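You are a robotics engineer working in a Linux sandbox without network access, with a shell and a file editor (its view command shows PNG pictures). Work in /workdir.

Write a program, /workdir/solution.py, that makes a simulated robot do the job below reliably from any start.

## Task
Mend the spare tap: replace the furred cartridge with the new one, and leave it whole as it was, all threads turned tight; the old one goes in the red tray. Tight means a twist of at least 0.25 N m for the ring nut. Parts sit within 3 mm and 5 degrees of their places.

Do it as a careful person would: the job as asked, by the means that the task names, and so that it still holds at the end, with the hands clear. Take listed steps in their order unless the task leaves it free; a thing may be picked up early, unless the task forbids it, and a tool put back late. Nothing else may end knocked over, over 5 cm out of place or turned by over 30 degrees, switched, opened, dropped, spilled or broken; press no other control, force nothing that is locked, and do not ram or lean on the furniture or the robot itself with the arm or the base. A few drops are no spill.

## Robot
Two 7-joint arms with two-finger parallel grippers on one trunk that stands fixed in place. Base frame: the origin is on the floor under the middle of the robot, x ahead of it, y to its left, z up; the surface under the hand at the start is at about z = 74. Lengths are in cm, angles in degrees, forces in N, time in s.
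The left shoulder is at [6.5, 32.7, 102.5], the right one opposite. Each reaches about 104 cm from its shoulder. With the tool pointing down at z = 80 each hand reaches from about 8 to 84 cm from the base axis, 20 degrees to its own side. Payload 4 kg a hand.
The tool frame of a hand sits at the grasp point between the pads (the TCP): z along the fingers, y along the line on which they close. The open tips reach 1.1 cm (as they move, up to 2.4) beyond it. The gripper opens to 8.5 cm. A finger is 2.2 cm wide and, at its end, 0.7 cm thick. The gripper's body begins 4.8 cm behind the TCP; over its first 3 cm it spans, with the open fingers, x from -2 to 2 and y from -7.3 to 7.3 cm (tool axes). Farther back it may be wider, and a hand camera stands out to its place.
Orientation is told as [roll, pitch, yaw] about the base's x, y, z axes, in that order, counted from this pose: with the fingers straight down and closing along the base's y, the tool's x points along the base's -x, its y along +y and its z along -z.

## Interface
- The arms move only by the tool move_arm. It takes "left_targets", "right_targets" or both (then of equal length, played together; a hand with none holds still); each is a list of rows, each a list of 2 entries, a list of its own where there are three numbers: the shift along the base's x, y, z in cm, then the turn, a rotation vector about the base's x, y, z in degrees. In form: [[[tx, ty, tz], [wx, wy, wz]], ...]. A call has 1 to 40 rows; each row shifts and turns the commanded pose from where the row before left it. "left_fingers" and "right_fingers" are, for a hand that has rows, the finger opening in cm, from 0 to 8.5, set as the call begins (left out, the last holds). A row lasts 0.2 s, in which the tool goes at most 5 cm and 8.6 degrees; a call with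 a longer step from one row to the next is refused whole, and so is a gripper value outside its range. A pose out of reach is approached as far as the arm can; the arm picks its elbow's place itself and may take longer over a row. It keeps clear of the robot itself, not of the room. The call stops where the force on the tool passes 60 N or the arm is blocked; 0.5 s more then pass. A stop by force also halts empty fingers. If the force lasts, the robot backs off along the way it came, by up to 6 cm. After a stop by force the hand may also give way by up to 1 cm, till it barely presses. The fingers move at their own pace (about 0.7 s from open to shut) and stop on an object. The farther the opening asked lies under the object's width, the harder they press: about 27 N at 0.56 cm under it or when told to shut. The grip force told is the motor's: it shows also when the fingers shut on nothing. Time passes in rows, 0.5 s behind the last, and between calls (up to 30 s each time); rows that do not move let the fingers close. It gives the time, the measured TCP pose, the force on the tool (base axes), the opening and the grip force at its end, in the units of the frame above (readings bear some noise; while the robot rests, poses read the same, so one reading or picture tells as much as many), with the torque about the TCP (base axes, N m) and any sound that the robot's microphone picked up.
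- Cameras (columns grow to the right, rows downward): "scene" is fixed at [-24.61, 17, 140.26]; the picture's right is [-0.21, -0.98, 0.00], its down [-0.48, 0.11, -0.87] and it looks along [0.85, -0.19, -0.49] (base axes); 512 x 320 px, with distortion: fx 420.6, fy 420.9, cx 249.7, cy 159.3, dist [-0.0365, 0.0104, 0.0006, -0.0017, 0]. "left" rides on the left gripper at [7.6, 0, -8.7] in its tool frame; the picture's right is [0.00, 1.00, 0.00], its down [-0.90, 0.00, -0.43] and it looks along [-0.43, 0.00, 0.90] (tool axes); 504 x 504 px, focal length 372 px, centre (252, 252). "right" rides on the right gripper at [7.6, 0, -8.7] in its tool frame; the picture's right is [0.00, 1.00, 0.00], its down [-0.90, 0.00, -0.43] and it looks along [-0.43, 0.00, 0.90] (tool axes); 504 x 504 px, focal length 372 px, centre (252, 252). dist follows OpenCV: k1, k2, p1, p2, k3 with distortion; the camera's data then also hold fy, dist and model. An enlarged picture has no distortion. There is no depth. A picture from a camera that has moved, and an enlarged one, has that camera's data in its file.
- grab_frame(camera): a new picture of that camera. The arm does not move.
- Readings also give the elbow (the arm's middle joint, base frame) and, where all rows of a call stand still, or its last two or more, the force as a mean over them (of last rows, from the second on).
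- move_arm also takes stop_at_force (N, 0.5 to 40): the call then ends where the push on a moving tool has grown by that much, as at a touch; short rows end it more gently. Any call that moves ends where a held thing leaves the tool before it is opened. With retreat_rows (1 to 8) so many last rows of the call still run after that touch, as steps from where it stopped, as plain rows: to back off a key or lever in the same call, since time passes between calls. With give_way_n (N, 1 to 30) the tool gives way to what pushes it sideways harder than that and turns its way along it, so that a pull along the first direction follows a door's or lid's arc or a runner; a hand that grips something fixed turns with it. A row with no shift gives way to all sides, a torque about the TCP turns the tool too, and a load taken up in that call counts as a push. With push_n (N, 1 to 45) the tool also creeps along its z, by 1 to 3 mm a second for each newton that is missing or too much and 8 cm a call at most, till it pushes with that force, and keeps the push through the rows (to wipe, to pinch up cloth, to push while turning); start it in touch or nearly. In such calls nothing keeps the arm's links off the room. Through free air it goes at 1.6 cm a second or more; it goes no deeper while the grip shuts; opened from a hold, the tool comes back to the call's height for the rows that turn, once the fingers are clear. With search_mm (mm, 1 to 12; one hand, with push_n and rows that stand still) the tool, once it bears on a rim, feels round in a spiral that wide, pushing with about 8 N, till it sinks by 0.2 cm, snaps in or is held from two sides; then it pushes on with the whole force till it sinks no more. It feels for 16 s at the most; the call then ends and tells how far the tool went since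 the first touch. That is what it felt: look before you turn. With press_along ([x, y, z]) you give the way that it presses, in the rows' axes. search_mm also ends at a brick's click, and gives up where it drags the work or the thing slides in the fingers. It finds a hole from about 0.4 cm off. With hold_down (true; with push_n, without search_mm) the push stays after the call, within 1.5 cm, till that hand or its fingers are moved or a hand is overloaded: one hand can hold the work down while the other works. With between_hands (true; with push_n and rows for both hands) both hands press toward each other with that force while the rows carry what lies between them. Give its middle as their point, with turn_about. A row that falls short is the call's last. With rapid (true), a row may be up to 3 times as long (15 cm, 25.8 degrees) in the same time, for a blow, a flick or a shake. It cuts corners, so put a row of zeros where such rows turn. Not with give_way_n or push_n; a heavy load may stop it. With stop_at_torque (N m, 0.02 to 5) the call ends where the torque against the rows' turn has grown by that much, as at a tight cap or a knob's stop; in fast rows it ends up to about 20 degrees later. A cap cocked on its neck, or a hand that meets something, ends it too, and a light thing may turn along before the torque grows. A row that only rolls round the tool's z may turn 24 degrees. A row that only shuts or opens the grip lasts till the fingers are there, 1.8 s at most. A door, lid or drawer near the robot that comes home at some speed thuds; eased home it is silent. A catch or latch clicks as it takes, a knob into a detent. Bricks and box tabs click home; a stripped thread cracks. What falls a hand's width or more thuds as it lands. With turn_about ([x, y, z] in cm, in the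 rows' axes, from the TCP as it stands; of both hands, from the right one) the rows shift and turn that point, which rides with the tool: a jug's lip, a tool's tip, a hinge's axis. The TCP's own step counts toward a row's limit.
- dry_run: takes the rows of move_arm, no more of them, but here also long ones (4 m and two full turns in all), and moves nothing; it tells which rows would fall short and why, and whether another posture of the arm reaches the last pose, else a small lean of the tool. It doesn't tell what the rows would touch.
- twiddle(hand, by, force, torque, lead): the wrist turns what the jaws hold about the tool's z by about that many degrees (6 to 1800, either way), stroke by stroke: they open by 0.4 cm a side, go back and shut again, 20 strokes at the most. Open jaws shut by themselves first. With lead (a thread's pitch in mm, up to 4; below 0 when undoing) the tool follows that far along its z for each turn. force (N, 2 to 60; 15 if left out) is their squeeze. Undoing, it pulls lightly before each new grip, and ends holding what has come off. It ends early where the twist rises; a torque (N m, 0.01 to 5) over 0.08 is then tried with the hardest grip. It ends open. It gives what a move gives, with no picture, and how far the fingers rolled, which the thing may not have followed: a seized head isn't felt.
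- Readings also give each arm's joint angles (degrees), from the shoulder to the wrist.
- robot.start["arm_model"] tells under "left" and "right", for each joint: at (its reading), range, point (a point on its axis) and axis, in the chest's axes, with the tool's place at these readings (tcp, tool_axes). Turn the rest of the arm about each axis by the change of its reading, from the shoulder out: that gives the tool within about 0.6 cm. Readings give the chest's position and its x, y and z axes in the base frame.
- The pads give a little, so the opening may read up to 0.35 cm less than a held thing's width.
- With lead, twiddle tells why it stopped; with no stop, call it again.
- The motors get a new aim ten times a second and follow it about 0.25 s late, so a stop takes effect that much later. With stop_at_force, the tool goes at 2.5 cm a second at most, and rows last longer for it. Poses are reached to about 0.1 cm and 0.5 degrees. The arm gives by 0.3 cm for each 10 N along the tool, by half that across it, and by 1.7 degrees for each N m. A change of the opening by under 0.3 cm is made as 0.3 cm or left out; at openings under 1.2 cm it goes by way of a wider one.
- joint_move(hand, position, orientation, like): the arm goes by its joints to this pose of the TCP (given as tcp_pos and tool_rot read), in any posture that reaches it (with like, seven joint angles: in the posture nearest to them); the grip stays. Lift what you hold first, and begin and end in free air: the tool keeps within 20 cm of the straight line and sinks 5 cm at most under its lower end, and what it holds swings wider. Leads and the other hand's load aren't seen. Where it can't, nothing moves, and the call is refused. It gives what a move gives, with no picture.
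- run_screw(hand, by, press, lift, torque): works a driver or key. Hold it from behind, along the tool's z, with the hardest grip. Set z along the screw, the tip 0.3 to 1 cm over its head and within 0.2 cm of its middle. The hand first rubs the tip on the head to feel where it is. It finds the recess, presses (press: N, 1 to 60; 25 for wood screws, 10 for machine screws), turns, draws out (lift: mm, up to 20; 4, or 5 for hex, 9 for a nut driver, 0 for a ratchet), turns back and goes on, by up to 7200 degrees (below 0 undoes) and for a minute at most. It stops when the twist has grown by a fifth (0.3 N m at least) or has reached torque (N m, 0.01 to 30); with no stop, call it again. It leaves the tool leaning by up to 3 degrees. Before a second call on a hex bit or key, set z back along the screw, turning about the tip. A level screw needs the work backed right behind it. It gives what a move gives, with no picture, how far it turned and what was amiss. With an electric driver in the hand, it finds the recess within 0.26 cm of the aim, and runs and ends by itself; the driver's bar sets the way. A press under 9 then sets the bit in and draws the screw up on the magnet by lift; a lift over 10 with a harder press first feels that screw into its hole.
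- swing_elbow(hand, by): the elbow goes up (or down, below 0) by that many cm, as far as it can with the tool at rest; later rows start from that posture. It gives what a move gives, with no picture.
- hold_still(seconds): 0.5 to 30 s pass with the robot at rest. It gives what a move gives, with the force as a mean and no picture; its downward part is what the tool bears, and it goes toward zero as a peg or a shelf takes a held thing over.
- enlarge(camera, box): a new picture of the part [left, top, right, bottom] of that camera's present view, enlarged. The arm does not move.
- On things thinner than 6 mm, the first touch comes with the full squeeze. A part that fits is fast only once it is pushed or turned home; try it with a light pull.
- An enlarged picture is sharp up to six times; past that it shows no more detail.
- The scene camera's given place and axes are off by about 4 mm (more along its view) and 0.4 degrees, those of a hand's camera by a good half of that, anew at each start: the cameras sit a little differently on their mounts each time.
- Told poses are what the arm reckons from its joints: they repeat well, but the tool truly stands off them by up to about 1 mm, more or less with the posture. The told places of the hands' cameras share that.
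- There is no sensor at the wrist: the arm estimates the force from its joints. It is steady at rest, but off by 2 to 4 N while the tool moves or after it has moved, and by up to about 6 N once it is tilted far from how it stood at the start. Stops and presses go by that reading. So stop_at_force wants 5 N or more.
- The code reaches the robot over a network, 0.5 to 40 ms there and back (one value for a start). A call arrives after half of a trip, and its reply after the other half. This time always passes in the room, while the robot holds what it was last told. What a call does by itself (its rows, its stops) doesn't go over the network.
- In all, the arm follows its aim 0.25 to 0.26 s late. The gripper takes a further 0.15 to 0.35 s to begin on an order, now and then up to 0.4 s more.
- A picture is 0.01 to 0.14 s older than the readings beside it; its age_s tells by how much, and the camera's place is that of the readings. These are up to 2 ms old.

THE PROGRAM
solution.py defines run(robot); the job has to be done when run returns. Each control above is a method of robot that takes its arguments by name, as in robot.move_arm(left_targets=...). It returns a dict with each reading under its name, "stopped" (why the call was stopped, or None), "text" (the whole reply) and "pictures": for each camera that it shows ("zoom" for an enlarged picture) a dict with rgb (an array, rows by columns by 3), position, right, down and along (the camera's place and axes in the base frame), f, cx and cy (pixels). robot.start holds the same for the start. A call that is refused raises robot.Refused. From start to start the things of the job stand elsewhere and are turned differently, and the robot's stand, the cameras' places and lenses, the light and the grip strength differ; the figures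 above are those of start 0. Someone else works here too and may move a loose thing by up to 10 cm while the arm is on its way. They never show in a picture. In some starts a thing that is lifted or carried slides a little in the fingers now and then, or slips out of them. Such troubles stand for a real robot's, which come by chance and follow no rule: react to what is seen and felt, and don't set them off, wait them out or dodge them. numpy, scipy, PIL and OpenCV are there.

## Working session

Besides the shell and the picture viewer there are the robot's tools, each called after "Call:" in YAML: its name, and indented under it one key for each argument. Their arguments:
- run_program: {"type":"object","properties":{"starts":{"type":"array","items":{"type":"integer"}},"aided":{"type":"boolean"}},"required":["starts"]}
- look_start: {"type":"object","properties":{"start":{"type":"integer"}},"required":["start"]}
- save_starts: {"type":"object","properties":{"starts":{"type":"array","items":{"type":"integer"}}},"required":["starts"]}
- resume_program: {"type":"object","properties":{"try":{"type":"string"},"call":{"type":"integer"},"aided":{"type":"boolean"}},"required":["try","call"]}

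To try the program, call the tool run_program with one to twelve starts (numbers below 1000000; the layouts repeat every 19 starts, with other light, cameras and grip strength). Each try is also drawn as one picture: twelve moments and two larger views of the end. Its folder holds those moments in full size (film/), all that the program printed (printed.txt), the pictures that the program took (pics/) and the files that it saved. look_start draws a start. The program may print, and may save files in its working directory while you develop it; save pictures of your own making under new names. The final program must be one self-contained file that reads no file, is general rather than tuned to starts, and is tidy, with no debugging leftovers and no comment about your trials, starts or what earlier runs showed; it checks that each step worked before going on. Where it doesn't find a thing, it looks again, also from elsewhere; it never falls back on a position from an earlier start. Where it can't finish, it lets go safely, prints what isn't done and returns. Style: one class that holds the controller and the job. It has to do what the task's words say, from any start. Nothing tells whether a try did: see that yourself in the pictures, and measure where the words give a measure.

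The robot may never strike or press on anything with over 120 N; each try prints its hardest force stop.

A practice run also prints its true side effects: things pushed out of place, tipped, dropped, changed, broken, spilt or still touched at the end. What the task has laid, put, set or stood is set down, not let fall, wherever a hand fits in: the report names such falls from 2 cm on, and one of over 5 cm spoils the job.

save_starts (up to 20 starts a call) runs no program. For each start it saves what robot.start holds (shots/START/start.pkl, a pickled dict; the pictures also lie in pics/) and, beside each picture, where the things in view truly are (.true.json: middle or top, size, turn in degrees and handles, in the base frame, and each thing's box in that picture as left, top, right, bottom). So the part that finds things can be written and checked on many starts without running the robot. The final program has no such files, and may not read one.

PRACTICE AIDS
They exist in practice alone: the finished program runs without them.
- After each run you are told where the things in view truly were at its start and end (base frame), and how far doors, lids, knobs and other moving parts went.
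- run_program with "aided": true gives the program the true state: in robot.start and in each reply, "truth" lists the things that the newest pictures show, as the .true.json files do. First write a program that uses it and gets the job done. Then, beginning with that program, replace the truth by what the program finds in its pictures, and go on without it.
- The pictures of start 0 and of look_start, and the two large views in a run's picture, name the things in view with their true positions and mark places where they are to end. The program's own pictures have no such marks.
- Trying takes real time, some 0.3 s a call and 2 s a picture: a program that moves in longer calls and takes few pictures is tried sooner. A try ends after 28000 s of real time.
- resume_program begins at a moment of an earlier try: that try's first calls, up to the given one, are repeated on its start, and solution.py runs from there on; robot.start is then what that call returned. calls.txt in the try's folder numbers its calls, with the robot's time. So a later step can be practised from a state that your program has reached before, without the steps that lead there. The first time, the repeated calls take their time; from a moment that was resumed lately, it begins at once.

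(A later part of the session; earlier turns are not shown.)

Call:
run_program:
  starts: [148,149,150,151,152,153,154,155,156,157,158,159]

```text
start 148: the program ran to its end; ended at 546 s after 313 calls; force stops 0; side effects: none; picture: runs/048_start148/film.png
truly, at the start (base frame, cm): new cartridge middle [51.0, -19.8, 77.4], turned 3.0 degrees; ring nut middle [43.9, -7.0, 83.3], turned -45.0 degrees; tap lever middle [41.4, -9.5, 87.4], turned -45.0 degrees; red tray top [62.3, -2.8, 74.4], turned -45.0 degrees; blue caramel jar middle [58.8, -26.8, 76.2], turned -45.0 degrees; mixer tap leaflet middle [73.9, 12.4, 87.3], turned -41.0 degrees; red jam jar middle [65.8, -19.7, 76.2], turned -45.0 degrees; red tray middle [62.3, -2.8, 75.1], turned -45.0 degrees; brown carton left bottom flap middle [66.3, -39.0, 74.8], turned to 0.0 degrees (shut 90.0, open 0.0); brown carton left wall middle [72.5, -32.8, 74.8], turned to 2.0 degrees (shut 90.0, open 0.0); brown carton front bottom flap middle [68.2, -41.4, 74.2], turned to 0.0 degrees (shut 90.0, open 0.0)
truly, at the end (base frame, cm): new cartridge middle [44.0, -7.0, 83.8], turned -4.0 degrees; ring nut middle [43.9, -7.0, 83.3], turned 62.0 degrees; tap lever middle [41.4, -9.4, 87.4], turned -46.0 degrees; furred cartridge middle [62.5, -2.9, 77.8], turned -45.0 degrees; red tray top [62.3, -2.8, 74.4], turned -45.0 degrees; striped tea towel middle [48.7, 57.1, 100.8], its own corners [[61.2, 45.9, 88.7], [38.8, 68.1, 87.4], [36.9, 68.0, 89.9], [58.5, 45.8, 88.7]], 6% lying open
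truly, parts that move: brown carton left bottom flap turns from 90 (shut) to 0 (open) degrees: 0 at the start, 0 to 0 on the way, 0 at the end; brown carton left wall turns from 90 (shut) to 0 (open) degrees: 2 at the start, 2 to 2 on the way, 2 at the end; brown carton front bottom flap turns from 90 (shut) to 0 (open) degrees: 0 at the start, 0 to 0 on the way, 0 at the end; brown carton left top flap turns from 90 (shut) to 0 (open) degrees: 0 at the start, 0 to 0 on the way, 0 at the end; brown carton front top flap turns from 90 (shut) to 0 (open) degrees: 0 at the start, 0 to 0 on the way, 0 at the end
The tap is mended.

start 149: the program ran to its end; ended at 565 s after 311 calls; force stops 0; side effects: none; picture: runs/048_start149/film.png
truly, at the start (base frame, cm): new cartridge middle [53.3, -14.3, 77.4], turned -101.0 degrees; ring nut middle [43.9, 0.1, 83.3], turned -45.0 degrees; tap lever middle [41.4, -2.4, 87.4], turned -45.0 degrees; red tray top [54.9, 0.2, 74.4], turned -96.0 degrees; red tray middle [54.9, 0.2, 75.1], turned -96.0 degrees; mixer tap leaflet middle [76.0, 20.8, 87.3], turned -45.0 degrees
truly, at the end (base frame, cm): new cartridge middle [43.9, 0.1, 83.8], turned -100.0 degrees; ring nut middle [43.9, 0.1, 83.3], turned 80.0 degrees; tap lever middle [41.5, -2.4, 87.4], turned -45.0 degrees; furred cartridge middle [54.9, 0.4, 77.8], turned -48.0 degrees; red tray top [54.9, 0.2, 74.4], turned -96.0 degrees; striped tea towel middle [48.7, 64.2, 100.8], its own corners [[61.2, 53.0, 88.7], [38.8, 75.1, 87.4], [36.9, 75.1, 89.9], [58.5, 52.9, 88.7]], 6% lying open
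truly, parts that move: brown carton left wall turns from 90 (shut) to 0 (open) degrees: 2 at the start, 2 to 2 on the way, 2 at the end; brown carton left bottom flap turns from 90 (shut) to 0 (open) degrees: 0 at the start, 0 to 0 on the way, 0 at the end; brown carton left top flap turns from 90 (shut) to 0 (open) degrees: 0 at the start, 0 to 0 on the way, 0 at the end; brown carton front top flap turns from 90 (shut) to 0 (open) degrees: 0 at the start, 0 to 0 on the way, 0 at the end; brown carton front bottom flap turns from 90 (shut) to 0 (open) degrees: 0 at the start, 0 to 0 on the way, 0 at the end; brown carton back bottom flap turns from 90 (shut) to 0 (open) degrees: 0 at the start, 0 to 0 on the way, 0 at the end
The ring nut: it is no longer where it was seen; trying again.
The tap is mended.

start 150: the program ran to its end; ended at 540 s after 314 calls; force stops 0; side effects: none; picture: runs/048_start150/film.png
truly, at the start (base frame, cm): new cartridge middle [37.6, 0.3, 77.4], turned -169.0 degrees; ring nut middle [51.0, 0.1, 83.3], turned -45.0 degrees; tap lever middle [48.5, -2.4, 87.4], turned -45.0 degrees; red tray top [63.8, -5.9, 74.4], turned 128.0 degrees; blue caramel jar middle [65.8, -19.7, 76.2], turned -45.0 degrees; mixer tap leaflet middle [74.0, 12.0, 87.3], turned -46.0 degrees; red tray middle [63.8, -5.9, 75.1], turned 128.0 degrees; red jam jar middle [72.9, -12.7, 76.2], turned -45.0 degrees
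truly, at the end (base frame, cm): new cartridge middle [51.0, 0.1, 83.8], turned -163.0 degrees; ring nut middle [51.0, 0.1, 83.3], turned 80.0 degrees; tap lever middle [48.5, -2.4, 87.4], turned -45.0 degrees; furred cartridge middle [64.0, -6.0, 77.8], turned -91.0 degrees; red tray top [63.8, -5.9, 74.4], turned 128.0 degrees
truly, parts that move: brown carton left wall turns from 90 (shut) to 0 (open) degrees: 2 at the start, 2 to 2 on the way, 2 at the end; brown carton left bottom flap turns from 90 (shut) to 0 (open) degrees: 0 at the start, 0 to 0 on the way, 0 at the end; brown carton left top flap turns from 90 (shut) to 0 (open) degrees: 0 at the start, 0 to 0 on the way, 0 at the end; brown carton front bottom flap turns from 90 (shut) to 0 (open) degrees: 0 at the start, 0 to 0 on the way, 0 at the end; brown carton back bottom flap turns from 90 (shut) to 0 (open) degrees: 0 at the start, 0 to 0 on the way, 0 at the end; brown carton front top flap turns from 90 (shut) to 0 (open) degrees: 0 at the start, 0 to 0 on the way, 0 at the end; brown carton back wall turns from 90 (shut) to 0 (open) degrees: 178 at the start, 178 to 178 on the way, 178 at the end; brown carton back top flap turns from 90 (shut) to 0 (open) degrees: 0 at the start, 0 to 0 on the way, 0 at the end
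The new cartridge: it slipped out of the fingers; trying again.
The tap is mended.

start 151: the program ran to its end; ended at 548 s after 304 calls; force stops 0; side effects: none; picture: runs/048_start151/film.png
truly, at the start (base frame, cm): new cartridge middle [44.4, -10.0, 77.4], turned -149.0 degrees; ring nut middle [43.9, 0.1, 83.3], turned -45.0 degrees; tap lever middle [41.4, -2.4, 87.4], turned -45.0 degrees; red tray top [54.8, -3.3, 74.4], turned -127.0 degrees; blue caramel jar middle [58.8, -19.7, 76.2], turned -45.0 degrees; mixer tap leaflet middle [72.1, 16.4, 87.3], turned -40.0 degrees; red tray middle [54.8, -3.3, 75.1], turned -127.0 degrees; red jam jar middle [65.8, -12.7, 76.2], turned -45.0 degrees; brown carton left bottom flap middle [66.4, -31.9, 74.8], turned to 0.0 degrees (shut 90.0, open 0.0)
truly, at the end (base frame, cm): new cartridge middle [43.9, 0.1, 83.8], turned -148.0 degrees; ring nut middle [43.9, 0.1, 83.3], turned 0.0 degrees; tap lever middle [41.5, -2.4, 87.4], turned -45.0 degrees; furred cartridge middle [54.9, -3.2, 77.8], turned -48.0 degrees; red tray top [54.8, -3.3, 74.4], turned -127.0 degrees; striped tea towel middle [48.7, 64.2, 100.8], its own corners [[61.2, 53.0, 88.7], [38.8, 75.1, 87.4], [36.9, 75.1, 89.9], [58.5, 52.9, 88.7]], 6% lying open
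truly, parts that move: brown carton left bottom flap turns from 90 (shut) to 0 (open) degrees: 0 at the start, 0 to 0 on the way, 0 at the end; brown carton left wall turns from 90 (shut) to 0 (open) degrees: 2 at the start, 2 to 2 on the way, 2 at the end; brown carton left top flap turns from 90 (shut) to 0 (open) degrees: 0 at the start, 0 to 0 on the way, 0 at the end; brown carton front top flap turns from 90 (shut) to 0 (open) degrees: 0 at the start, 0 to 0 on the way, 0 at the end; brown carton front bottom flap turns from 90 (shut) to 0 (open) degrees: 0 at the start, 0 to 0 on the way, 0 at the end
The tap is mended.

start 152: the program ran to its end; ended at 541 s after 297 calls; force stops 0; side effects: none; picture: runs/048_start152/film.png
truly, at the start (base frame, cm): new cartridge middle [57.6, 15.6, 77.4], turned -46.0 degrees; ring nut middle [47.4, 3.6, 83.3], turned -45.0 degrees; tap lever middle [45.0, 1.1, 87.4], turned -45.0 degrees; red tray top [65.8, 7.8, 74.4], turned -45.0 degrees
truly, at the end (base frame, cm): ring nut middle [47.4, 3.6, 83.3], turned 86.0 degrees; tap lever middle [45.0, 1.1, 87.4], turned -45.0 degrees; furred cartridge middle [66.1, 7.7, 77.8], turned 175.0 degrees; red tray top [65.8, 7.8, 74.4], turned -45.0 degrees; striped tea towel middle [52.2, 67.7, 100.8], its own corners [[64.8, 56.5, 88.7], [42.3, 78.7, 87.4], [40.5, 78.6, 89.9], [62.0, 56.4, 88.7]], 6% lying open
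truly, parts that move: brown carton left wall turns from 90 (shut) to 0 (open) degrees: 2 at the start, 2 to 2 on the way, 2 at the end; brown carton left bottom flap turns from 90 (shut) to 0 (open) degrees: 0 at the start, 0 to 0 on the way, 0 at the end; brown carton left top flap turns from 90 (shut) to 0 (open) degrees: 0 at the start, 0 to 0 on the way, 0 at the end; brown carton front bottom flap turns from 90 (shut) to 0 (open) degrees: 0 at the start, 0 to 0 on the way, 0 at the end; brown carton front top flap turns from 90 (shut) to 0 (open) degrees: 0 at the start, 0 to 0 on the way, 0 at the end; brown carton back wall turns from 90 (shut) to 0 (open) degrees: 178 at the start, 178 to 178 on the way, 178 at the end
The tap is mended.

start 153: the program ran to its end; ended at 543 s after 293 calls; force stops 0; side effects: none; picture: runs/048_start153/film.png
truly, at the start (base frame, cm): new cartridge middle [63.8, -9.2, 77.4], turned -176.0 degrees; ring nut middle [58.1, 0.1, 83.3], turned -45.0 degrees; tap lever middle [55.6, -2.4, 87.4], turned -45.0 degrees; red tray top [76.4, 4.3, 74.4], turned -45.0 degrees
truly, at the end (base frame, cm): ring nut middle [58.1, 0.1, 83.3], turned -69.0 degrees; tap lever middle [55.6, -2.4, 87.4], turned -45.0 degrees; furred cartridge middle [76.5, 4.4, 77.8], turned 59.0 degrees; red tray top [76.4, 4.3, 74.4], turned -45.0 degrees
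truly, parts that move: brown carton left wall turns from 90 (shut) to 0 (open) degrees: 2 at the start, 2 to 2 on the way, 2 at the end; brown carton left bottom flap turns from 90 (shut) to 0 (open) degrees: 0 at the start, 0 to 0 on the way, 0 at the end; brown carton left top flap turns from 90 (shut) to 0 (open) degrees: 0 at the start, 0 to 0 on the way, 0 at the end; brown carton front bottom flap turns from 90 (shut) to 0 (open) degrees: 0 at the start, 0 to 0 on the way, 0 at the end; brown carton front top flap turns from 90 (shut) to 0 (open) degrees: 0 at the start, 0 to 0 on the way, 0 at the end
The tap is mended.

start 154: the program ran to its end; ended at 550 s after 306 calls; force stops 0; side effects: none; picture: runs/048_start154/film.png
truly, at the start (base frame, cm): new cartridge middle [57.7, 5.3, 77.4], turned 125.0 degrees; ring nut middle [51.0, 0.1, 83.3], turned -45.0 degrees; tap lever middle [48.5, -2.4, 87.4], turned -45.0 degrees; red tray top [69.4, 4.3, 74.4], turned -45.0 degrees; blue caramel jar middle [65.8, -19.7, 76.2], turned -45.0 degrees
truly, at the end (base frame, cm): ring nut middle [51.0, 0.1, 83.3], turned 120.0 degrees; tap lever middle [48.5, -2.4, 87.4], turned -45.0 degrees; furred cartridge middle [69.6, 4.2, 77.8], turned -54.0 degrees; red tray top [69.4, 4.3, 74.4], turned -45.0 degrees; striped tea towel middle [55.7, 64.2, 100.8], its own corners [[68.3, 53.0, 88.7], [45.9, 75.1, 87.4], [44.0, 75.1, 89.9], [65.5, 52.8, 88.7]], 6% lying open
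truly, parts that move: brown carton left wall turns from 90 (shut) to 0 (open) degrees: 2 at the start, 2 to 2 on the way, 2 at the end; brown carton left bottom flap turns from 90 (shut) to 0 (open) degrees: 0 at the start, 0 to 0 on the way, 0 at the end; brown carton left top flap turns from 90 (shut) to 0 (open) degrees: 0 at the start, 0 to 0 on the way, 0 at the end; brown carton front bottom flap turns from 90 (shut) to 0 (open) degrees: 0 at the start, 0 to 0 on the way, 0 at the end; brown carton front top flap turns from 90 (shut) to 0 (open) degrees: 0 at the start, 0 to 0 on the way, 0 at the end; brown carton back wall turns from 90 (shut) to 0 (open) degrees: 178 at the start, 178 to 178 on the way, 178 at the end
The new cartridge: it is no longer where it was seen; trying again.
The tap is mended.

start 155: the program ran to its end; ended at 531 s after 294 calls; force stops 0; side effects: none; picture: runs/048_start155/film.png
truly, at the start (base frame, cm): new cartridge middle [46.2, 8.7, 77.4], turned -157.0 degrees; ring nut middle [51.0, 0.1, 83.3], turned -45.0 degrees; tap lever middle [48.5, -2.4, 87.4], turned -45.0 degrees; red tray top [69.4, 4.3, 74.4], turned -45.0 degrees; blue caramel jar middle [65.8, -19.7, 76.2], turned -45.0 degrees; mixer tap leaflet middle [81.8, 18.3, 87.3], turned -45.0 degrees
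truly, at the end (base frame, cm): ring nut middle [51.0, 0.1, 83.3], turned 87.0 degrees; tap lever middle [48.5, -2.4, 87.5], turned -45.0 degrees; furred cartridge middle [69.3, 4.3, 77.8], turned -49.0 degrees; red tray top [69.4, 4.3, 74.4], turned -45.0 degrees
truly, parts that move: brown carton left wall turns from 90 (shut) to 0 (open) degrees: 2 at the start, 2 to 2 on the way, 2 at the end; brown carton left bottom flap turns from 90 (shut) to 0 (open) degrees: 0 at the start, 0 to 0 on the way, 0 at the end; brown carton left top flap turns from 90 (shut) to 0 (open) degrees: 0 at the start, 0 to 0 on the way, 0 at the end; brown carton front bottom flap turns from 90 (shut) to 0 (open) degrees: 0 at the start, 0 to 0 on the way, 0 at the end; brown carton front top flap turns from 90 (shut) to 0 (open) degrees: 0 at the start, 0 to 0 on the way, 0 at the end
The tap is mended.

start 156: the program ran to its end; ended at 547 s after 300 calls; force stops 0; side effects: none; picture: runs/048_start156/film.png
truly, at the start (base frame, cm): new cartridge middle [48.8, -8.4, 77.4], turned -16.0 degrees; ring nut middle [41.0, 1.1, 83.3], turned 0.0 degrees; tap lever middle [41.0, -2.4, 87.4], turned 0.0 degrees; red tray top [50.1, 8.3, 74.4], turned 122.0 degrees; mixer tap leaflet middle [49.4, 35.5, 87.3], turned 2.0 degrees; red tray middle [50.1, 8.3, 75.1], turned 122.0 degrees; blue caramel jar middle [65.5, -2.4, 76.2], turned 0.0 degrees
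truly, at the end (base frame, cm): ring nut middle [41.0, 1.1, 83.3], turned 37.0 degrees; tap lever middle [41.0, -2.4, 87.4], turned 0.0 degrees; furred cartridge middle [49.9, 8.4, 77.8], turned 1.0 degrees; red tray top [50.1, 8.3, 74.4], turned 121.0 degrees; striped tea towel middle [-1.0, 49.8, 100.8], its own corners [[15.8, 50.8, 88.7], [-15.7, 50.6, 87.4], [-17.0, 49.2, 89.9], [14.0, 48.7, 88.7]], 6% lying open; mixer tap leaflet middle [49.4, 35.5, 87.3], turned 2.0 degrees
truly, parts that move: brown carton left wall turns from 90 (shut) to 0 (open) degrees: 2 at the start, 2 to 2 on the way, 2 at the end; brown carton left bottom flap turns from 90 (shut) to 0 (open) degrees: 0 at the start, 0 to 0 on the way, 0 at the end; brown carton left top flap turns from 90 (shut) to 0 (open) degrees: 0 at the start, 0 to 0 on the way, 0 at the end; brown carton front bottom flap turns from 90 (shut) to 0 (open) degrees: 0 at the start, 0 to 0 on the way, 0 at the end; brown carton front top flap turns from 90 (shut) to 0 (open) degrees: 0 at the start, 0 to 0 on the way, 0 at the end
The ring nut: it is no longer where it was seen; trying again.
The tap is mended.

start 157: the program ran to its end; ended at 529 s after 291 calls; force stops 0; side effects: none; picture: runs/048_start157/film.png
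truly, at the start (base frame, cm): new cartridge middle [53.4, -8.0, 77.4], turned -31.0 degrees; ring nut middle [43.9, 0.1, 83.3], turned -45.0 degrees; tap lever middle [41.4, -2.4, 87.4], turned -45.0 degrees; red tray top [62.3, 4.3, 74.4], turned -45.0 degrees; mixer tap leaflet middle [73.8, 18.8, 87.3], turned -43.0 degrees; blue caramel jar middle [58.8, -19.7, 76.2], turned -45.0 degrees; red tray middle [62.3, 4.3, 75.1], turned -45.0 degrees; red jam jar middle [65.8, -12.7, 76.2], turned -45.0 degrees
truly, at the end (base frame, cm): ring nut middle [43.9, 0.1, 83.3], turned 85.0 degrees; tap lever middle [41.4, -2.4, 87.4], turned -45.0 degrees; furred cartridge middle [62.5, 4.2, 77.8], turned -35.0 degrees; red tray top [62.3, 4.3, 74.4], turned -45.0 degrees; striped tea towel middle [48.7, 64.2, 100.8], its own corners [[61.2, 53.0, 88.7], [38.8, 75.1, 87.4], [36.9, 75.1, 89.9], [58.5, 52.8, 88.7]], 6% lying open
truly, parts that move: brown carton left wall turns from 90 (shut) to 0 (open) degrees: 2 at the start, 2 to 2 on the way, 2 at the end; brown carton left bottom flap turns from 90 (shut) to 0 (open) degrees: 0 at the start, 0 to 0 on the way, 0 at the end; brown carton left top flap turns from 90 (shut) to 0 (open) degrees: 0 at the start, 0 to 0 on the way, 0 at the end; brown carton front bottom flap turns from 90 (shut) to 0 (open) degrees: 0 at the start, 0 to 0 on the way, 0 at the end; brown carton front top flap turns from 90 (shut) to 0 (open) degrees: 0 at the start, 0 to 0 on the way, 0 at the end; brown carton back bottom flap turns from 90 (shut) to 0 (open) degrees: 0 at the start, 0 to 0 on the way, 0 at the end; brown carton back wall turns from 90 (shut) to 0 (open) degrees: 178 at the start, 178 to 178 on the way, 178 at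 the end
The tap is mended.

start 158: the program ran to its end; ended at 524 s after 296 calls; force stops 0; side effects: none; picture: runs/048_start158/film.png
truly, at the start (base frame, cm): new cartridge middle [59.5, 3.6, 77.4], turned -47.0 degrees; ring nut middle [51.0, -7.0, 83.3], turned -45.0 degrees; tap lever middle [48.5, -9.5, 87.4], turned -45.0 degrees; red tray top [63.1, -10.0, 74.4], turned 169.0 degrees; red tray middle [63.1, -10.0, 75.1], turned 169.0 degrees
truly, at the end (base frame, cm): new cartridge middle [51.0, -7.0, 83.8], turned -52.0 degrees; ring nut middle [51.0, -7.0, 83.3], turned -40.0 degrees; tap lever middle [48.5, -9.5, 87.4], turned -45.0 degrees; furred cartridge middle [62.9, -9.8, 77.8], turned -41.0 degrees; red tray top [63.2, -10.0, 74.4], turned 169.0 degrees; striped tea towel middle [55.7, 57.1, 100.8], its own corners [[68.3, 45.9, 88.7], [45.9, 68.1, 87.4], [44.0, 68.0, 89.9], [65.5, 45.8, 88.7]], 6% lying open
truly, parts that move: brown carton left wall turns from 90 (shut) to 0 (open) degrees: 2 at the start, 2 to 2 on the way, 2 at the end; brown carton left bottom flap turns from 90 (shut) to 0 (open) degrees: 0 at the start, 0 to 0 on the way, 0 at the end; brown carton left top flap turns from 90 (shut) to 0 (open) degrees: 0 at the start, 0 to 0 on the way, 0 at the end; brown carton front bottom flap turns from 90 (shut) to 0 (open) degrees: 0 at the start, 0 to 0 on the way, 0 at the end; brown carton front top flap turns from 90 (shut) to 0 (open) degrees: 0 at the start, 0 to 0 on the way, 0 at the end
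The tap is mended.

start 159: the program ran to its end; ended at 531 s after 293 calls; force stops 0; side effects: none; picture: runs/048_start159/film.png
truly, at the start (base frame, cm): new cartridge middle [44.5, 3.3, 77.4], turned 16.0 degrees; ring nut middle [43.9, -7.0, 83.3], turned -45.0 degrees; tap lever middle [41.4, -9.5, 87.4], turned -45.0 degrees; red tray top [33.0, -7.0, 74.4], turned -165.0 degrees; blue caramel jar middle [58.8, -26.8, 76.2], turned -45.0 degrees; red tray middle [33.0, -7.0, 75.1], turned -165.0 degrees; mixer tap leaflet middle [74.9, 11.8, 87.3], turned -43.0 degrees; red jam jar middle [65.8, -19.7, 76.2], turned -45.0 degrees; brown carton left bottom flap middle [66.3, -39.0, 74.8], turned to 0.0 degrees (shut 90.0, open 0.0); brown carton front bottom flap middle [68.2, -41.4, 74.2], turned to 0.0 degrees (shut 90.0, open 0.0); brown carton left wall middle [72.5, -32.8, 74.8], turned to 2.0 degrees (shut 90.0, open 0.0)
truly, at the end (base frame, cm): new cartridge middle [43.9, -7.0, 83.8], turned 17.0 degrees; ring nut middle [43.9, -7.0, 83.3], turned 121.0 degrees; tap lever middle [41.4, -9.5, 87.4], turned -45.0 degrees; furred cartridge middle [33.0, -7.0, 77.8], turned -49.0 degrees; red tray top [33.0, -7.0, 74.4], turned -165.0 degrees; striped tea towel middle [48.7, 57.1, 100.8], its own corners [[61.2, 45.9, 88.7], [38.8, 68.1, 87.4], [36.9, 68.0, 89.9], [58.5, 45.8, 88.7]], 6% lying open
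truly, parts that move: brown carton left bottom flap turns from 90 (shut) to 0 (open) degrees: 0 at the start, 0 to 0 on the way, 0 at the end; brown carton front bottom flap turns from 90 (shut) to 0 (open) degrees: 0 at the start, 0 to 0 on the way, 0 at the end; brown carton left wall turns from 90 (shut) to 0 (open) degrees: 2 at the start, 2 to 2 on the way, 2 at the end; brown carton left top flap turns from 90 (shut) to 0 (open) degrees: 0 at the start, 0 to 0 on the way, 0 at the end; brown carton front top flap turns from 90 (shut) to 0 (open) degrees: 0 at the start, 0 to 0 on the way, 0 at the end
The tap is mended.
```

Call:
run_program:
  starts: [160,161,162,163,164,165,166]

```text
start 160: the program ran to its end; ended at 548 s after 300 calls; force stops 0; side effects: none; picture: runs/049_start160/film.png
truly, at the start (base frame, cm): new cartridge middle [42.0, -9.2, 77.4], turned -30.0 degrees; ring nut middle [43.9, 0.1, 83.3], turned -45.0 degrees; tap lever middle [41.4, -2.4, 87.4], turned -45.0 degrees; red tray top [62.3, 4.3, 74.4], turned -45.0 degrees; blue caramel jar middle [58.8, -19.7, 76.2], turned -45.0 degrees; red tray middle [62.3, 4.3, 75.1], turned -45.0 degrees; mixer tap leaflet middle [75.6, 21.6, 87.3], turned -47.0 degrees; red jam jar middle [65.8, -12.7, 76.2], turned -45.0 degrees
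truly, at the end (base frame, cm): ring nut middle [43.9, 0.1, 83.3], turned 79.0 degrees; tap lever middle [41.4, -2.4, 87.4], turned -46.0 degrees; furred cartridge middle [62.5, 4.3, 77.8], turned -47.0 degrees; red tray top [62.3, 4.3, 74.4], turned -45.0 degrees; striped tea towel middle [48.7, 64.2, 100.8], its own corners [[61.2, 53.0, 88.7], [38.8, 75.1, 87.4], [36.9, 75.1, 89.9], [58.5, 52.9, 88.7]], 6% lying open
truly, parts that move: brown carton left wall turns from 90 (shut) to 0 (open) degrees: 2 at the start, 2 to 2 on the way, 2 at the end; brown carton left bottom flap turns from 90 (shut) to 0 (open) degrees: 0 at the start, 0 to 0 on the way, 0 at the end; brown carton left top flap turns from 90 (shut) to 0 (open) degrees: 0 at the start, 0 to 0 on the way, 0 at the end; brown carton front bottom flap turns from 90 (shut) to 0 (open) degrees: 0 at the start, 0 to 0 on the way, 0 at the end; brown carton front top flap turns from 90 (shut) to 0 (open) degrees: 0 at the start, 0 to 0 on the way, 0 at the end; brown carton back wall turns from 90 (shut) to 0 (open) degrees: 178 at the start, 178 to 178 on the way, 178 at the end; brown carton back bottom flap turns from 90 (shut) to 0 (open) degrees: 0 at the start, 0 to 0 on the way, 0 at the end
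The tap is mended.

start 161: the program ran to its end; ended at 555 s after 298 calls; force stops 0; side effects: none; picture: runs/049_start161/film.png
truly, at the start (base frame, cm): new cartridge middle [60.3, -3.8, 77.4], turned 85.0 degrees; ring nut middle [46.0, -3.9, 83.3], turned 0.0 degrees; tap lever middle [46.0, -7.4, 87.4], turned 0.0 degrees; red tray top [43.3, 4.8, 74.4], turned -176.0 degrees; mixer tap leaflet middle [53.7, 24.8, 87.3], turned -8.0 degrees; red tray middle [43.3, 4.8, 75.1], turned -176.0 degrees; red jam jar middle [70.5, 2.6, 76.2], turned 0.0 degrees
truly, at the end (base frame, cm): new cartridge middle [46.1, -3.9, 83.8], turned 90.0 degrees; ring nut middle [46.0, -3.9, 83.3], turned 162.0 degrees; tap lever middle [46.0, -7.4, 87.4], turned 0.0 degrees; furred cartridge middle [43.6, 5.0, 77.8], turned 5.0 degrees; red tray top [43.4, 4.8, 74.4], turned -176.0 degrees; striped tea towel middle [4.0, 44.8, 100.8], its own corners [[20.8, 45.8, 88.7], [-10.7, 45.6, 87.4], [-12.0, 44.2, 89.9], [19.0, 43.7, 88.7]], 6% lying open; mixer tap leaflet middle [53.7, 24.8, 87.3], turned -8.0 degrees
truly, parts that move: brown carton left wall turns from 90 (shut) to 0 (open) degrees: 2 at the start, 2 to 2 on the way, 2 at the end; brown carton left bottom flap turns from 90 (shut) to 0 (open) degrees: 0 at the start, 0 to 0 on the way, 0 at the end; brown carton left top flap turns from 90 (shut) to 0 (open) degrees: 0 at the start, 0 to 0 on the way, 0 at the end; brown carton front bottom flap turns from 90 (shut) to 0 (open) degrees: 0 at the start, 0 to 0 on the way, 0 at the end; brown carton front top flap turns from 90 (shut) to 0 (open) degrees: 0 at the start, 0 to 0 on the way, 0 at the end; brown carton back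 wall turns from 90 (shut) to 0 (open) degrees: 178 at the start, 178 to 178 on the way, 178 at the end
The tap is mended.

start 162: the program ran to its end; ended at 555 s after 297 calls; force stops 0; side effects: none; picture: runs/049_start162/film.png
truly, at the start (base frame, cm): new cartridge middle [56.0, -12.9, 77.4], turned 113.0 degrees; ring nut middle [46.0, -3.9, 83.3], turned 0.0 degrees; tap lever middle [46.0, -7.4, 87.4], turned 0.0 degrees; red tray top [56.0, 12.1, 74.4], turned 0.0 degrees; mixer tap leaflet middle [53.5, 31.5, 87.3], turned 0.0 degrees
truly, at the end (base frame, cm): new cartridge middle [46.0, -3.9, 83.8], turned 117.0 degrees; ring nut middle [46.0, -3.9, 83.3], turned 122.0 degrees; tap lever middle [46.0, -7.4, 87.4], turned 0.0 degrees; furred cartridge middle [56.2, 12.2, 77.8], turned -5.0 degrees; red tray top [56.0, 12.1, 74.4], turned 0.0 degrees; striped tea towel middle [4.0, 44.8, 100.8], its own corners [[20.8, 45.8, 88.7], [-10.7, 45.6, 87.4], [-12.0, 44.2, 89.9], [19.0, 43.7, 88.7]], 6% lying open; mixer tap leaflet middle [53.5, 31.5, 87.3], turned 0.0 degrees
truly, parts that move: brown carton left wall turns from 90 (shut) to 0 (open) degrees: 2 at the start, 2 to 2 on the way, 2 at the end; brown carton left bottom flap turns from 90 (shut) to 0 (open) degrees: 0 at the start, 0 to 0 on the way, 0 at the end; brown carton left top flap turns from 90 (shut) to 0 (open) degrees: 0 at the start, 0 to 0 on the way, 0 at the end; brown carton front bottom flap turns from 90 (shut) to 0 (open) degrees: 0 at the start, 0 to 0 on the way, 0 at the end; brown carton front top flap turns from 90 (shut) to 0 (open) degrees: 0 at the start, 0 to 0 on the way, 0 at the end; brown carton back wall turns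 from 90 (shut) to 0 (open) degrees: 178 at the start, 178 to 178 on the way, 178 at the end
The tap is mended.

start 163: the program ran to its end; ended at 526 s after 296 calls; force stops 0; side effects: none; picture: runs/049_start163/film.png
truly, at the start (base frame, cm): new cartridge middle [41.6, -17.2, 77.4], turned -113.0 degrees; ring nut middle [43.9, -7.0, 83.3], turned -45.0 degrees; tap lever middle [41.4, -9.5, 87.4], turned -45.0 degrees; red tray top [55.7, -7.5, 74.4], turned 81.0 degrees; red tray middle [55.7, -7.5, 75.1], turned 81.0 degrees; mixer tap leaflet middle [74.2, 11.3, 87.3], turned -44.0 degrees
truly, at the end (base frame, cm): new cartridge middle [43.9, -7.0, 83.8], turned -113.0 degrees; ring nut middle [43.9, -7.0, 83.3], turned 86.0 degrees; tap lever middle [41.4, -9.5, 87.4], turned -45.0 degrees; furred cartridge middle [55.8, -7.4, 77.8], turned -99.0 degrees; red tray top [55.7, -7.5, 74.4], turned 81.0 degrees; striped tea towel middle [48.7, 57.1, 100.8], its own corners [[61.2, 45.9, 88.7], [38.8, 68.1, 87.4], [36.9, 68.0, 89.9], [58.5, 45.8, 88.7]], 6% lying open
truly, parts that move: brown carton left wall turns from 90 (shut) to 0 (open) degrees: 2 at the start, 2 to 2 on the way, 2 at the end; brown carton left bottom flap turns from 90 (shut) to 0 (open) degrees: 0 at the start, 0 to 0 on the way, 0 at the end; brown carton left top flap turns from 90 (shut) to 0 (open) degrees: 0 at the start, 0 to 0 on the way, 0 at the end; brown carton front top flap turns from 90 (shut) to 0 (open) degrees: 0 at the start, 0 to 0 on the way, 0 at the end; brown carton front bottom flap turns from 90 (shut) to 0 (open) degrees: 0 at the start, 0 to 0 on the way, 0 at the end
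The tap is mended.

start 164: the program ran to its end; ended at 566 s after 306 calls; force stops 0; side effects: none; picture: runs/049_start164/film.png
truly, at the start (base frame, cm): new cartridge middle [62.0, 14.1, 77.4], turned 159.0 degrees; ring nut middle [47.4, 3.6, 83.3], turned -45.0 degrees; tap lever middle [45.0, 1.1, 87.4], turned -45.0 degrees; red tray top [60.0, 0.1, 74.4], turned -150.0 degrees; blue caramel jar middle [62.3, -16.2, 76.2], turned -45.0 degrees; mixer tap leaflet middle [76.3, 20.2, 87.3], turned -43.0 degrees; red tray middle [60.0, 0.1, 75.1], turned -150.0 degrees
truly, at the end (base frame, cm): ring nut middle [47.4, 3.6, 83.3], turned 82.0 degrees; tap lever middle [45.0, 1.1, 87.4], turned -45.0 degrees; furred cartridge middle [59.8, -0.2, 77.8], turned -49.0 degrees; red tray top [60.0, 0.1, 74.4], turned -150.0 degrees
truly, parts that move: brown carton left wall turns from 90 (shut) to 0 (open) degrees: 2 at the start, 2 to 2 on the way, 2 at the end; brown carton left bottom flap turns from 90 (shut) to 0 (open) degrees: 0 at the start, 0 to 0 on the way, 0 at the end; brown carton left top flap turns from 90 (shut) to 0 (open) degrees: 0 at the start, 0 to 0 on the way, 0 at the end; brown carton front bottom flap turns from 90 (shut) to 0 (open) degrees: 0 at the start, 0 to 0 on the way, 0 at the end; brown carton front top flap turns from 90 (shut) to 0 (open) degrees: 0 at the start, 0 to 0 on the way, 0 at the end; brown carton back bottom flap turns from 90 (shut) to 0 (open) degrees: 0 at the start, 0 to 0 on the way, 0 at the end; brown carton back wall turns from 90 (shut) to 0 (open) degrees: 178 at the start, 178 to 178 on the way, 178 at the end
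The tap is mended.

start 165: the program ran to its end; ended at 556 s after 300 calls; force stops 0; side effects: none; picture: runs/049_start165/film.png
truly, at the start (base frame, cm): new cartridge middle [33.8, -6.6, 77.4], turned -63.0 degrees; ring nut middle [43.9, -7.0, 83.3], turned -45.0 degrees; tap lever middle [41.4, -9.5, 87.4], turned -45.0 degrees; red tray top [56.4, -8.9, 74.4], turned -4.0 degrees; blue caramel jar middle [58.8, -26.8, 76.2], turned -45.0 degrees; red jam jar middle [65.8, -19.7, 76.2], turned -45.0 degrees; brown carton left bottom flap middle [66.3, -39.0, 74.8], turned to 0.0 degrees (shut 90.0, open 0.0); red tray middle [56.4, -8.9, 75.1], turned -4.0 degrees; brown carton front bottom flap middle [68.2, -41.4, 74.2], turned to 0.0 degrees (shut 90.0, open 0.0); brown carton left wall middle [72.5, -32.8, 74.8], turned to 2.0 degrees (shut 90.0, open 0.0)
truly, at the end (base frame, cm): new cartridge middle [43.9, -7.0, 83.8], turned -63.0 degrees; ring nut middle [43.9, -7.0, 83.3], turned 82.0 degrees; tap lever middle [41.5, -9.5, 87.4], turned -45.0 degrees; furred cartridge middle [56.4, -9.0, 77.8], turned -48.0 degrees; red tray top [56.4, -8.9, 74.4], turned -4.0 degrees; striped tea towel middle [48.7, 57.1, 100.8], its own corners [[61.2, 45.9, 88.7], [38.8, 68.1, 87.4], [36.9, 68.0, 89.9], [58.5, 45.8, 88.7]], 6% lying open
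truly, parts that move: brown carton left bottom flap turns from 90 (shut) to 0 (open) degrees: 0 at the start, 0 to 0 on the way, 0 at the end; brown carton front bottom flap turns from 90 (shut) to 0 (open) degrees: 0 at the start, 0 to 0 on the way, 0 at the end; brown carton left wall turns from 90 (shut) to 0 (open) degrees: 2 at the start, 2 to 2 on the way, 2 at the end; brown carton left top flap turns from 90 (shut) to 0 (open) degrees: 0 at the start, 0 to 0 on the way, 0 at the end; brown carton front top flap turns from 90 (shut) to 0 (open) degrees: 0 at the start, 0 to 0 on the way, 0 at the end; brown carton back bottom flap turns from 90 (shut) to 0 (open) degrees: 0 at the start, 0 to 0 on the way, 0 at the end; brown carton back wall turns from 90 (shut) to 0 (open) degrees: 178 at the start, 178 to 178 on the way, 178 at the end
The ring nut: it is no longer where it was seen; trying again.
The tap is mended.

start 166: the program ran to its end; ended at 649 s after 358 calls; force stops 0; side effects: none; picture: runs/049_start166/film.png
truly, at the start (base frame, cm): new cartridge middle [60.4, 8.5, 77.4], turned -79.0 degrees; ring nut middle [46.0, -3.9, 83.3], turned 0.0 degrees; tap lever middle [46.0, -7.4, 87.4], turned 0.0 degrees; red tray top [46.7, 5.9, 74.4], turned -15.0 degrees; mixer tap leaflet middle [53.3, 24.5, 87.3], turned 2.0 degrees; red tray middle [46.7, 5.9, 75.1], turned -15.0 degrees; blue caramel jar middle [70.5, -7.4, 76.2], turned 0.0 degrees
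truly, at the end (base frame, cm): ring nut middle [46.0, -3.9, 83.3], turned 110.0 degrees; tap lever middle [46.0, -7.4, 87.4], turned 0.0 degrees; furred cartridge middle [46.7, 6.1, 77.8], turned 32.0 degrees; red tray top [46.8, 6.2, 74.4], turned -12.0 degrees; mixer tap leaflet middle [53.3, 24.5, 87.3], turned 2.0 degrees
truly, parts that move: brown carton left wall turns from 90 (shut) to 0 (open) degrees: 2 at the start, 2 to 2 on the way, 2 at the end; brown carton left bottom flap turns from 90 (shut) to 0 (open) degrees: 0 at the start, 0 to 0 on the way, 0 at the end; brown carton left top flap turns from 90 (shut) to 0 (open) degrees: 0 at the start, 0 to 0 on the way, 0 at the end; brown carton front bottom flap turns from 90 (shut) to 0 (open) degrees: 0 at the start, 0 to 0 on the way, 0 at the end; brown carton front top flap turns from 90 (shut) to 0 (open) degrees: 0 at the start, 0 to 0 on the way, 0 at the end; brown carton back wall turns from 90 (shut) to 0 (open) degrees: 178 at the start, 178 to 178 on the way, 178 at the end; brown carton back top flap turns from 90 (shut) to 0 (open) degrees: 0 at the start, 0 to 0 on the way, 0 at the end
The new cartridge: it slipped out of the fingers; trying again.
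The tap is mended.
```

```bash
cd /workdir && python3 - <<'E'
import cv2,glob,numpy as np
ims=[]
for d in sorted(glob.glob('runs/04[89]_start*')):
    f=cv2.imread(sorted(glob.glob(d+'/film/*.png'))[-1]); f=cv2.resize(f,(400,250),interpolation=cv2.INTER_AREA)
    f=np.clip(f*1.35,0,255).astype(np.uint8); cv2.putText(f,d[-3:],(5,20),0,0.7,(0,255,255),2); ims.append(f)
while len(ims)%4: ims.append(ims[0]*0)
cv2.imwrite('tmp/b.png',np.vstack([np.hstack(ims[i:i+4]) for i in range(0,len(ims),4)]))
E
md5sum solution.py runs/049_start160/solution.py; cat runs/04[89]_start*/printed.txt | sort | uniq -c
```

```text
fb77a9bbccae63a6b52d3bd2fc7bfecf  solution.py
fb77a9bbccae63a6b52d3bd2fc7bfecf  runs/049_start160/solution.py
      1 The new cartridge: it is no longer where it was seen; trying again.
      2 The new cartridge: it slipped out of the fingers; trying again.
      3 The ring nut: it is no longer where it was seen; trying again.
     19 The tap is mended.
```

View /workdir/tmp/b.png

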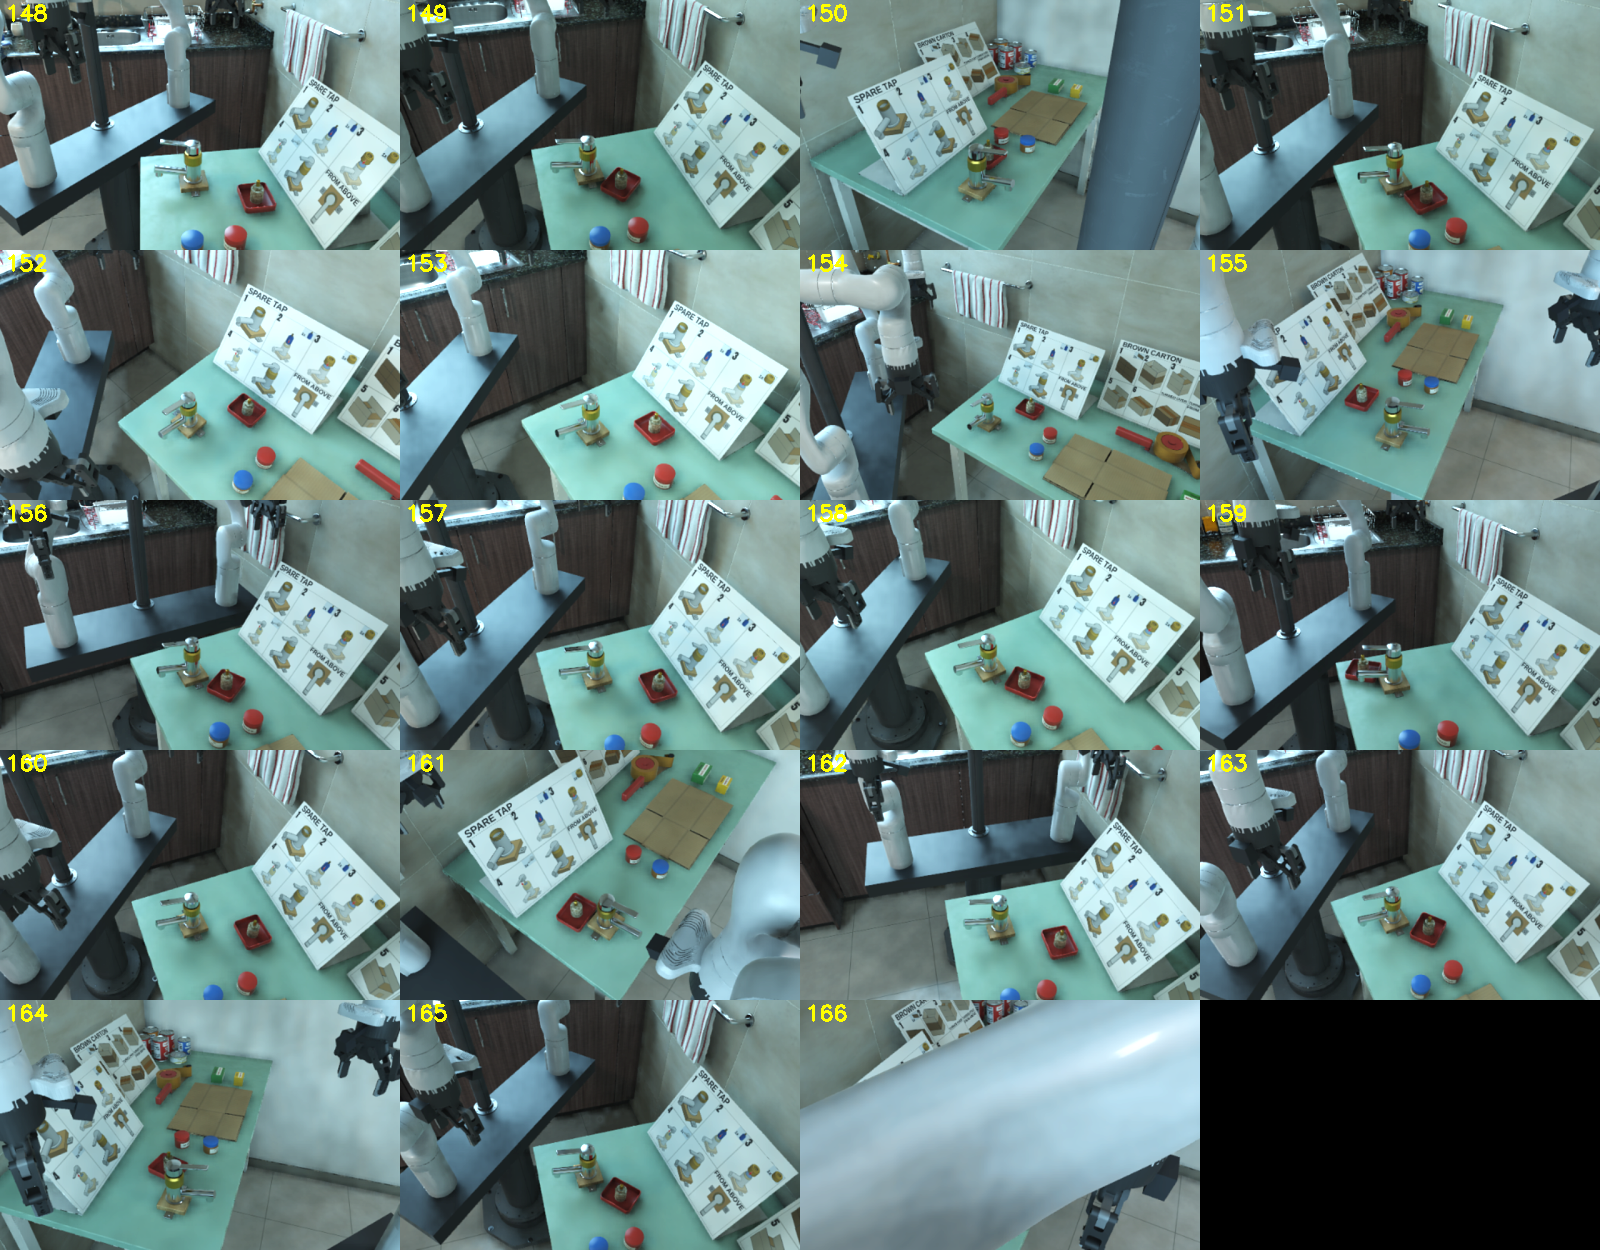

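```bash
cd /workdir && python3 - <<'E'
import cv2,glob,numpy as np
fs=[f for f in sorted(glob.glob('runs/049_start166/pics/*.png'))][-9:]
print([f[-12:] for f in fs])
pick=[fs[0],fs[1],fs[-3],fs[-1]]
cv2.imwrite('tmp/b.png',np.hstack([cv2.resize(cv2.imread(f),(340,340),interpolation=cv2.INTER_AREA) for f in pick]))
E
```

```text
['268_left.png', '369_left.png', '371_left.png', '375_left.png', '377_left.png', '384_left.png', '398_left.png', '400_left.png', '401_left.png']
```

View /workdir/tmp/b.png

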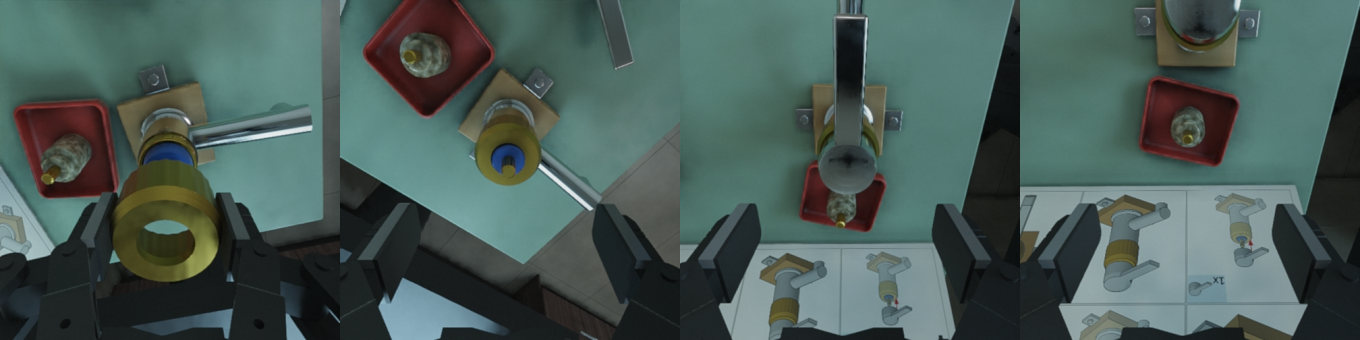

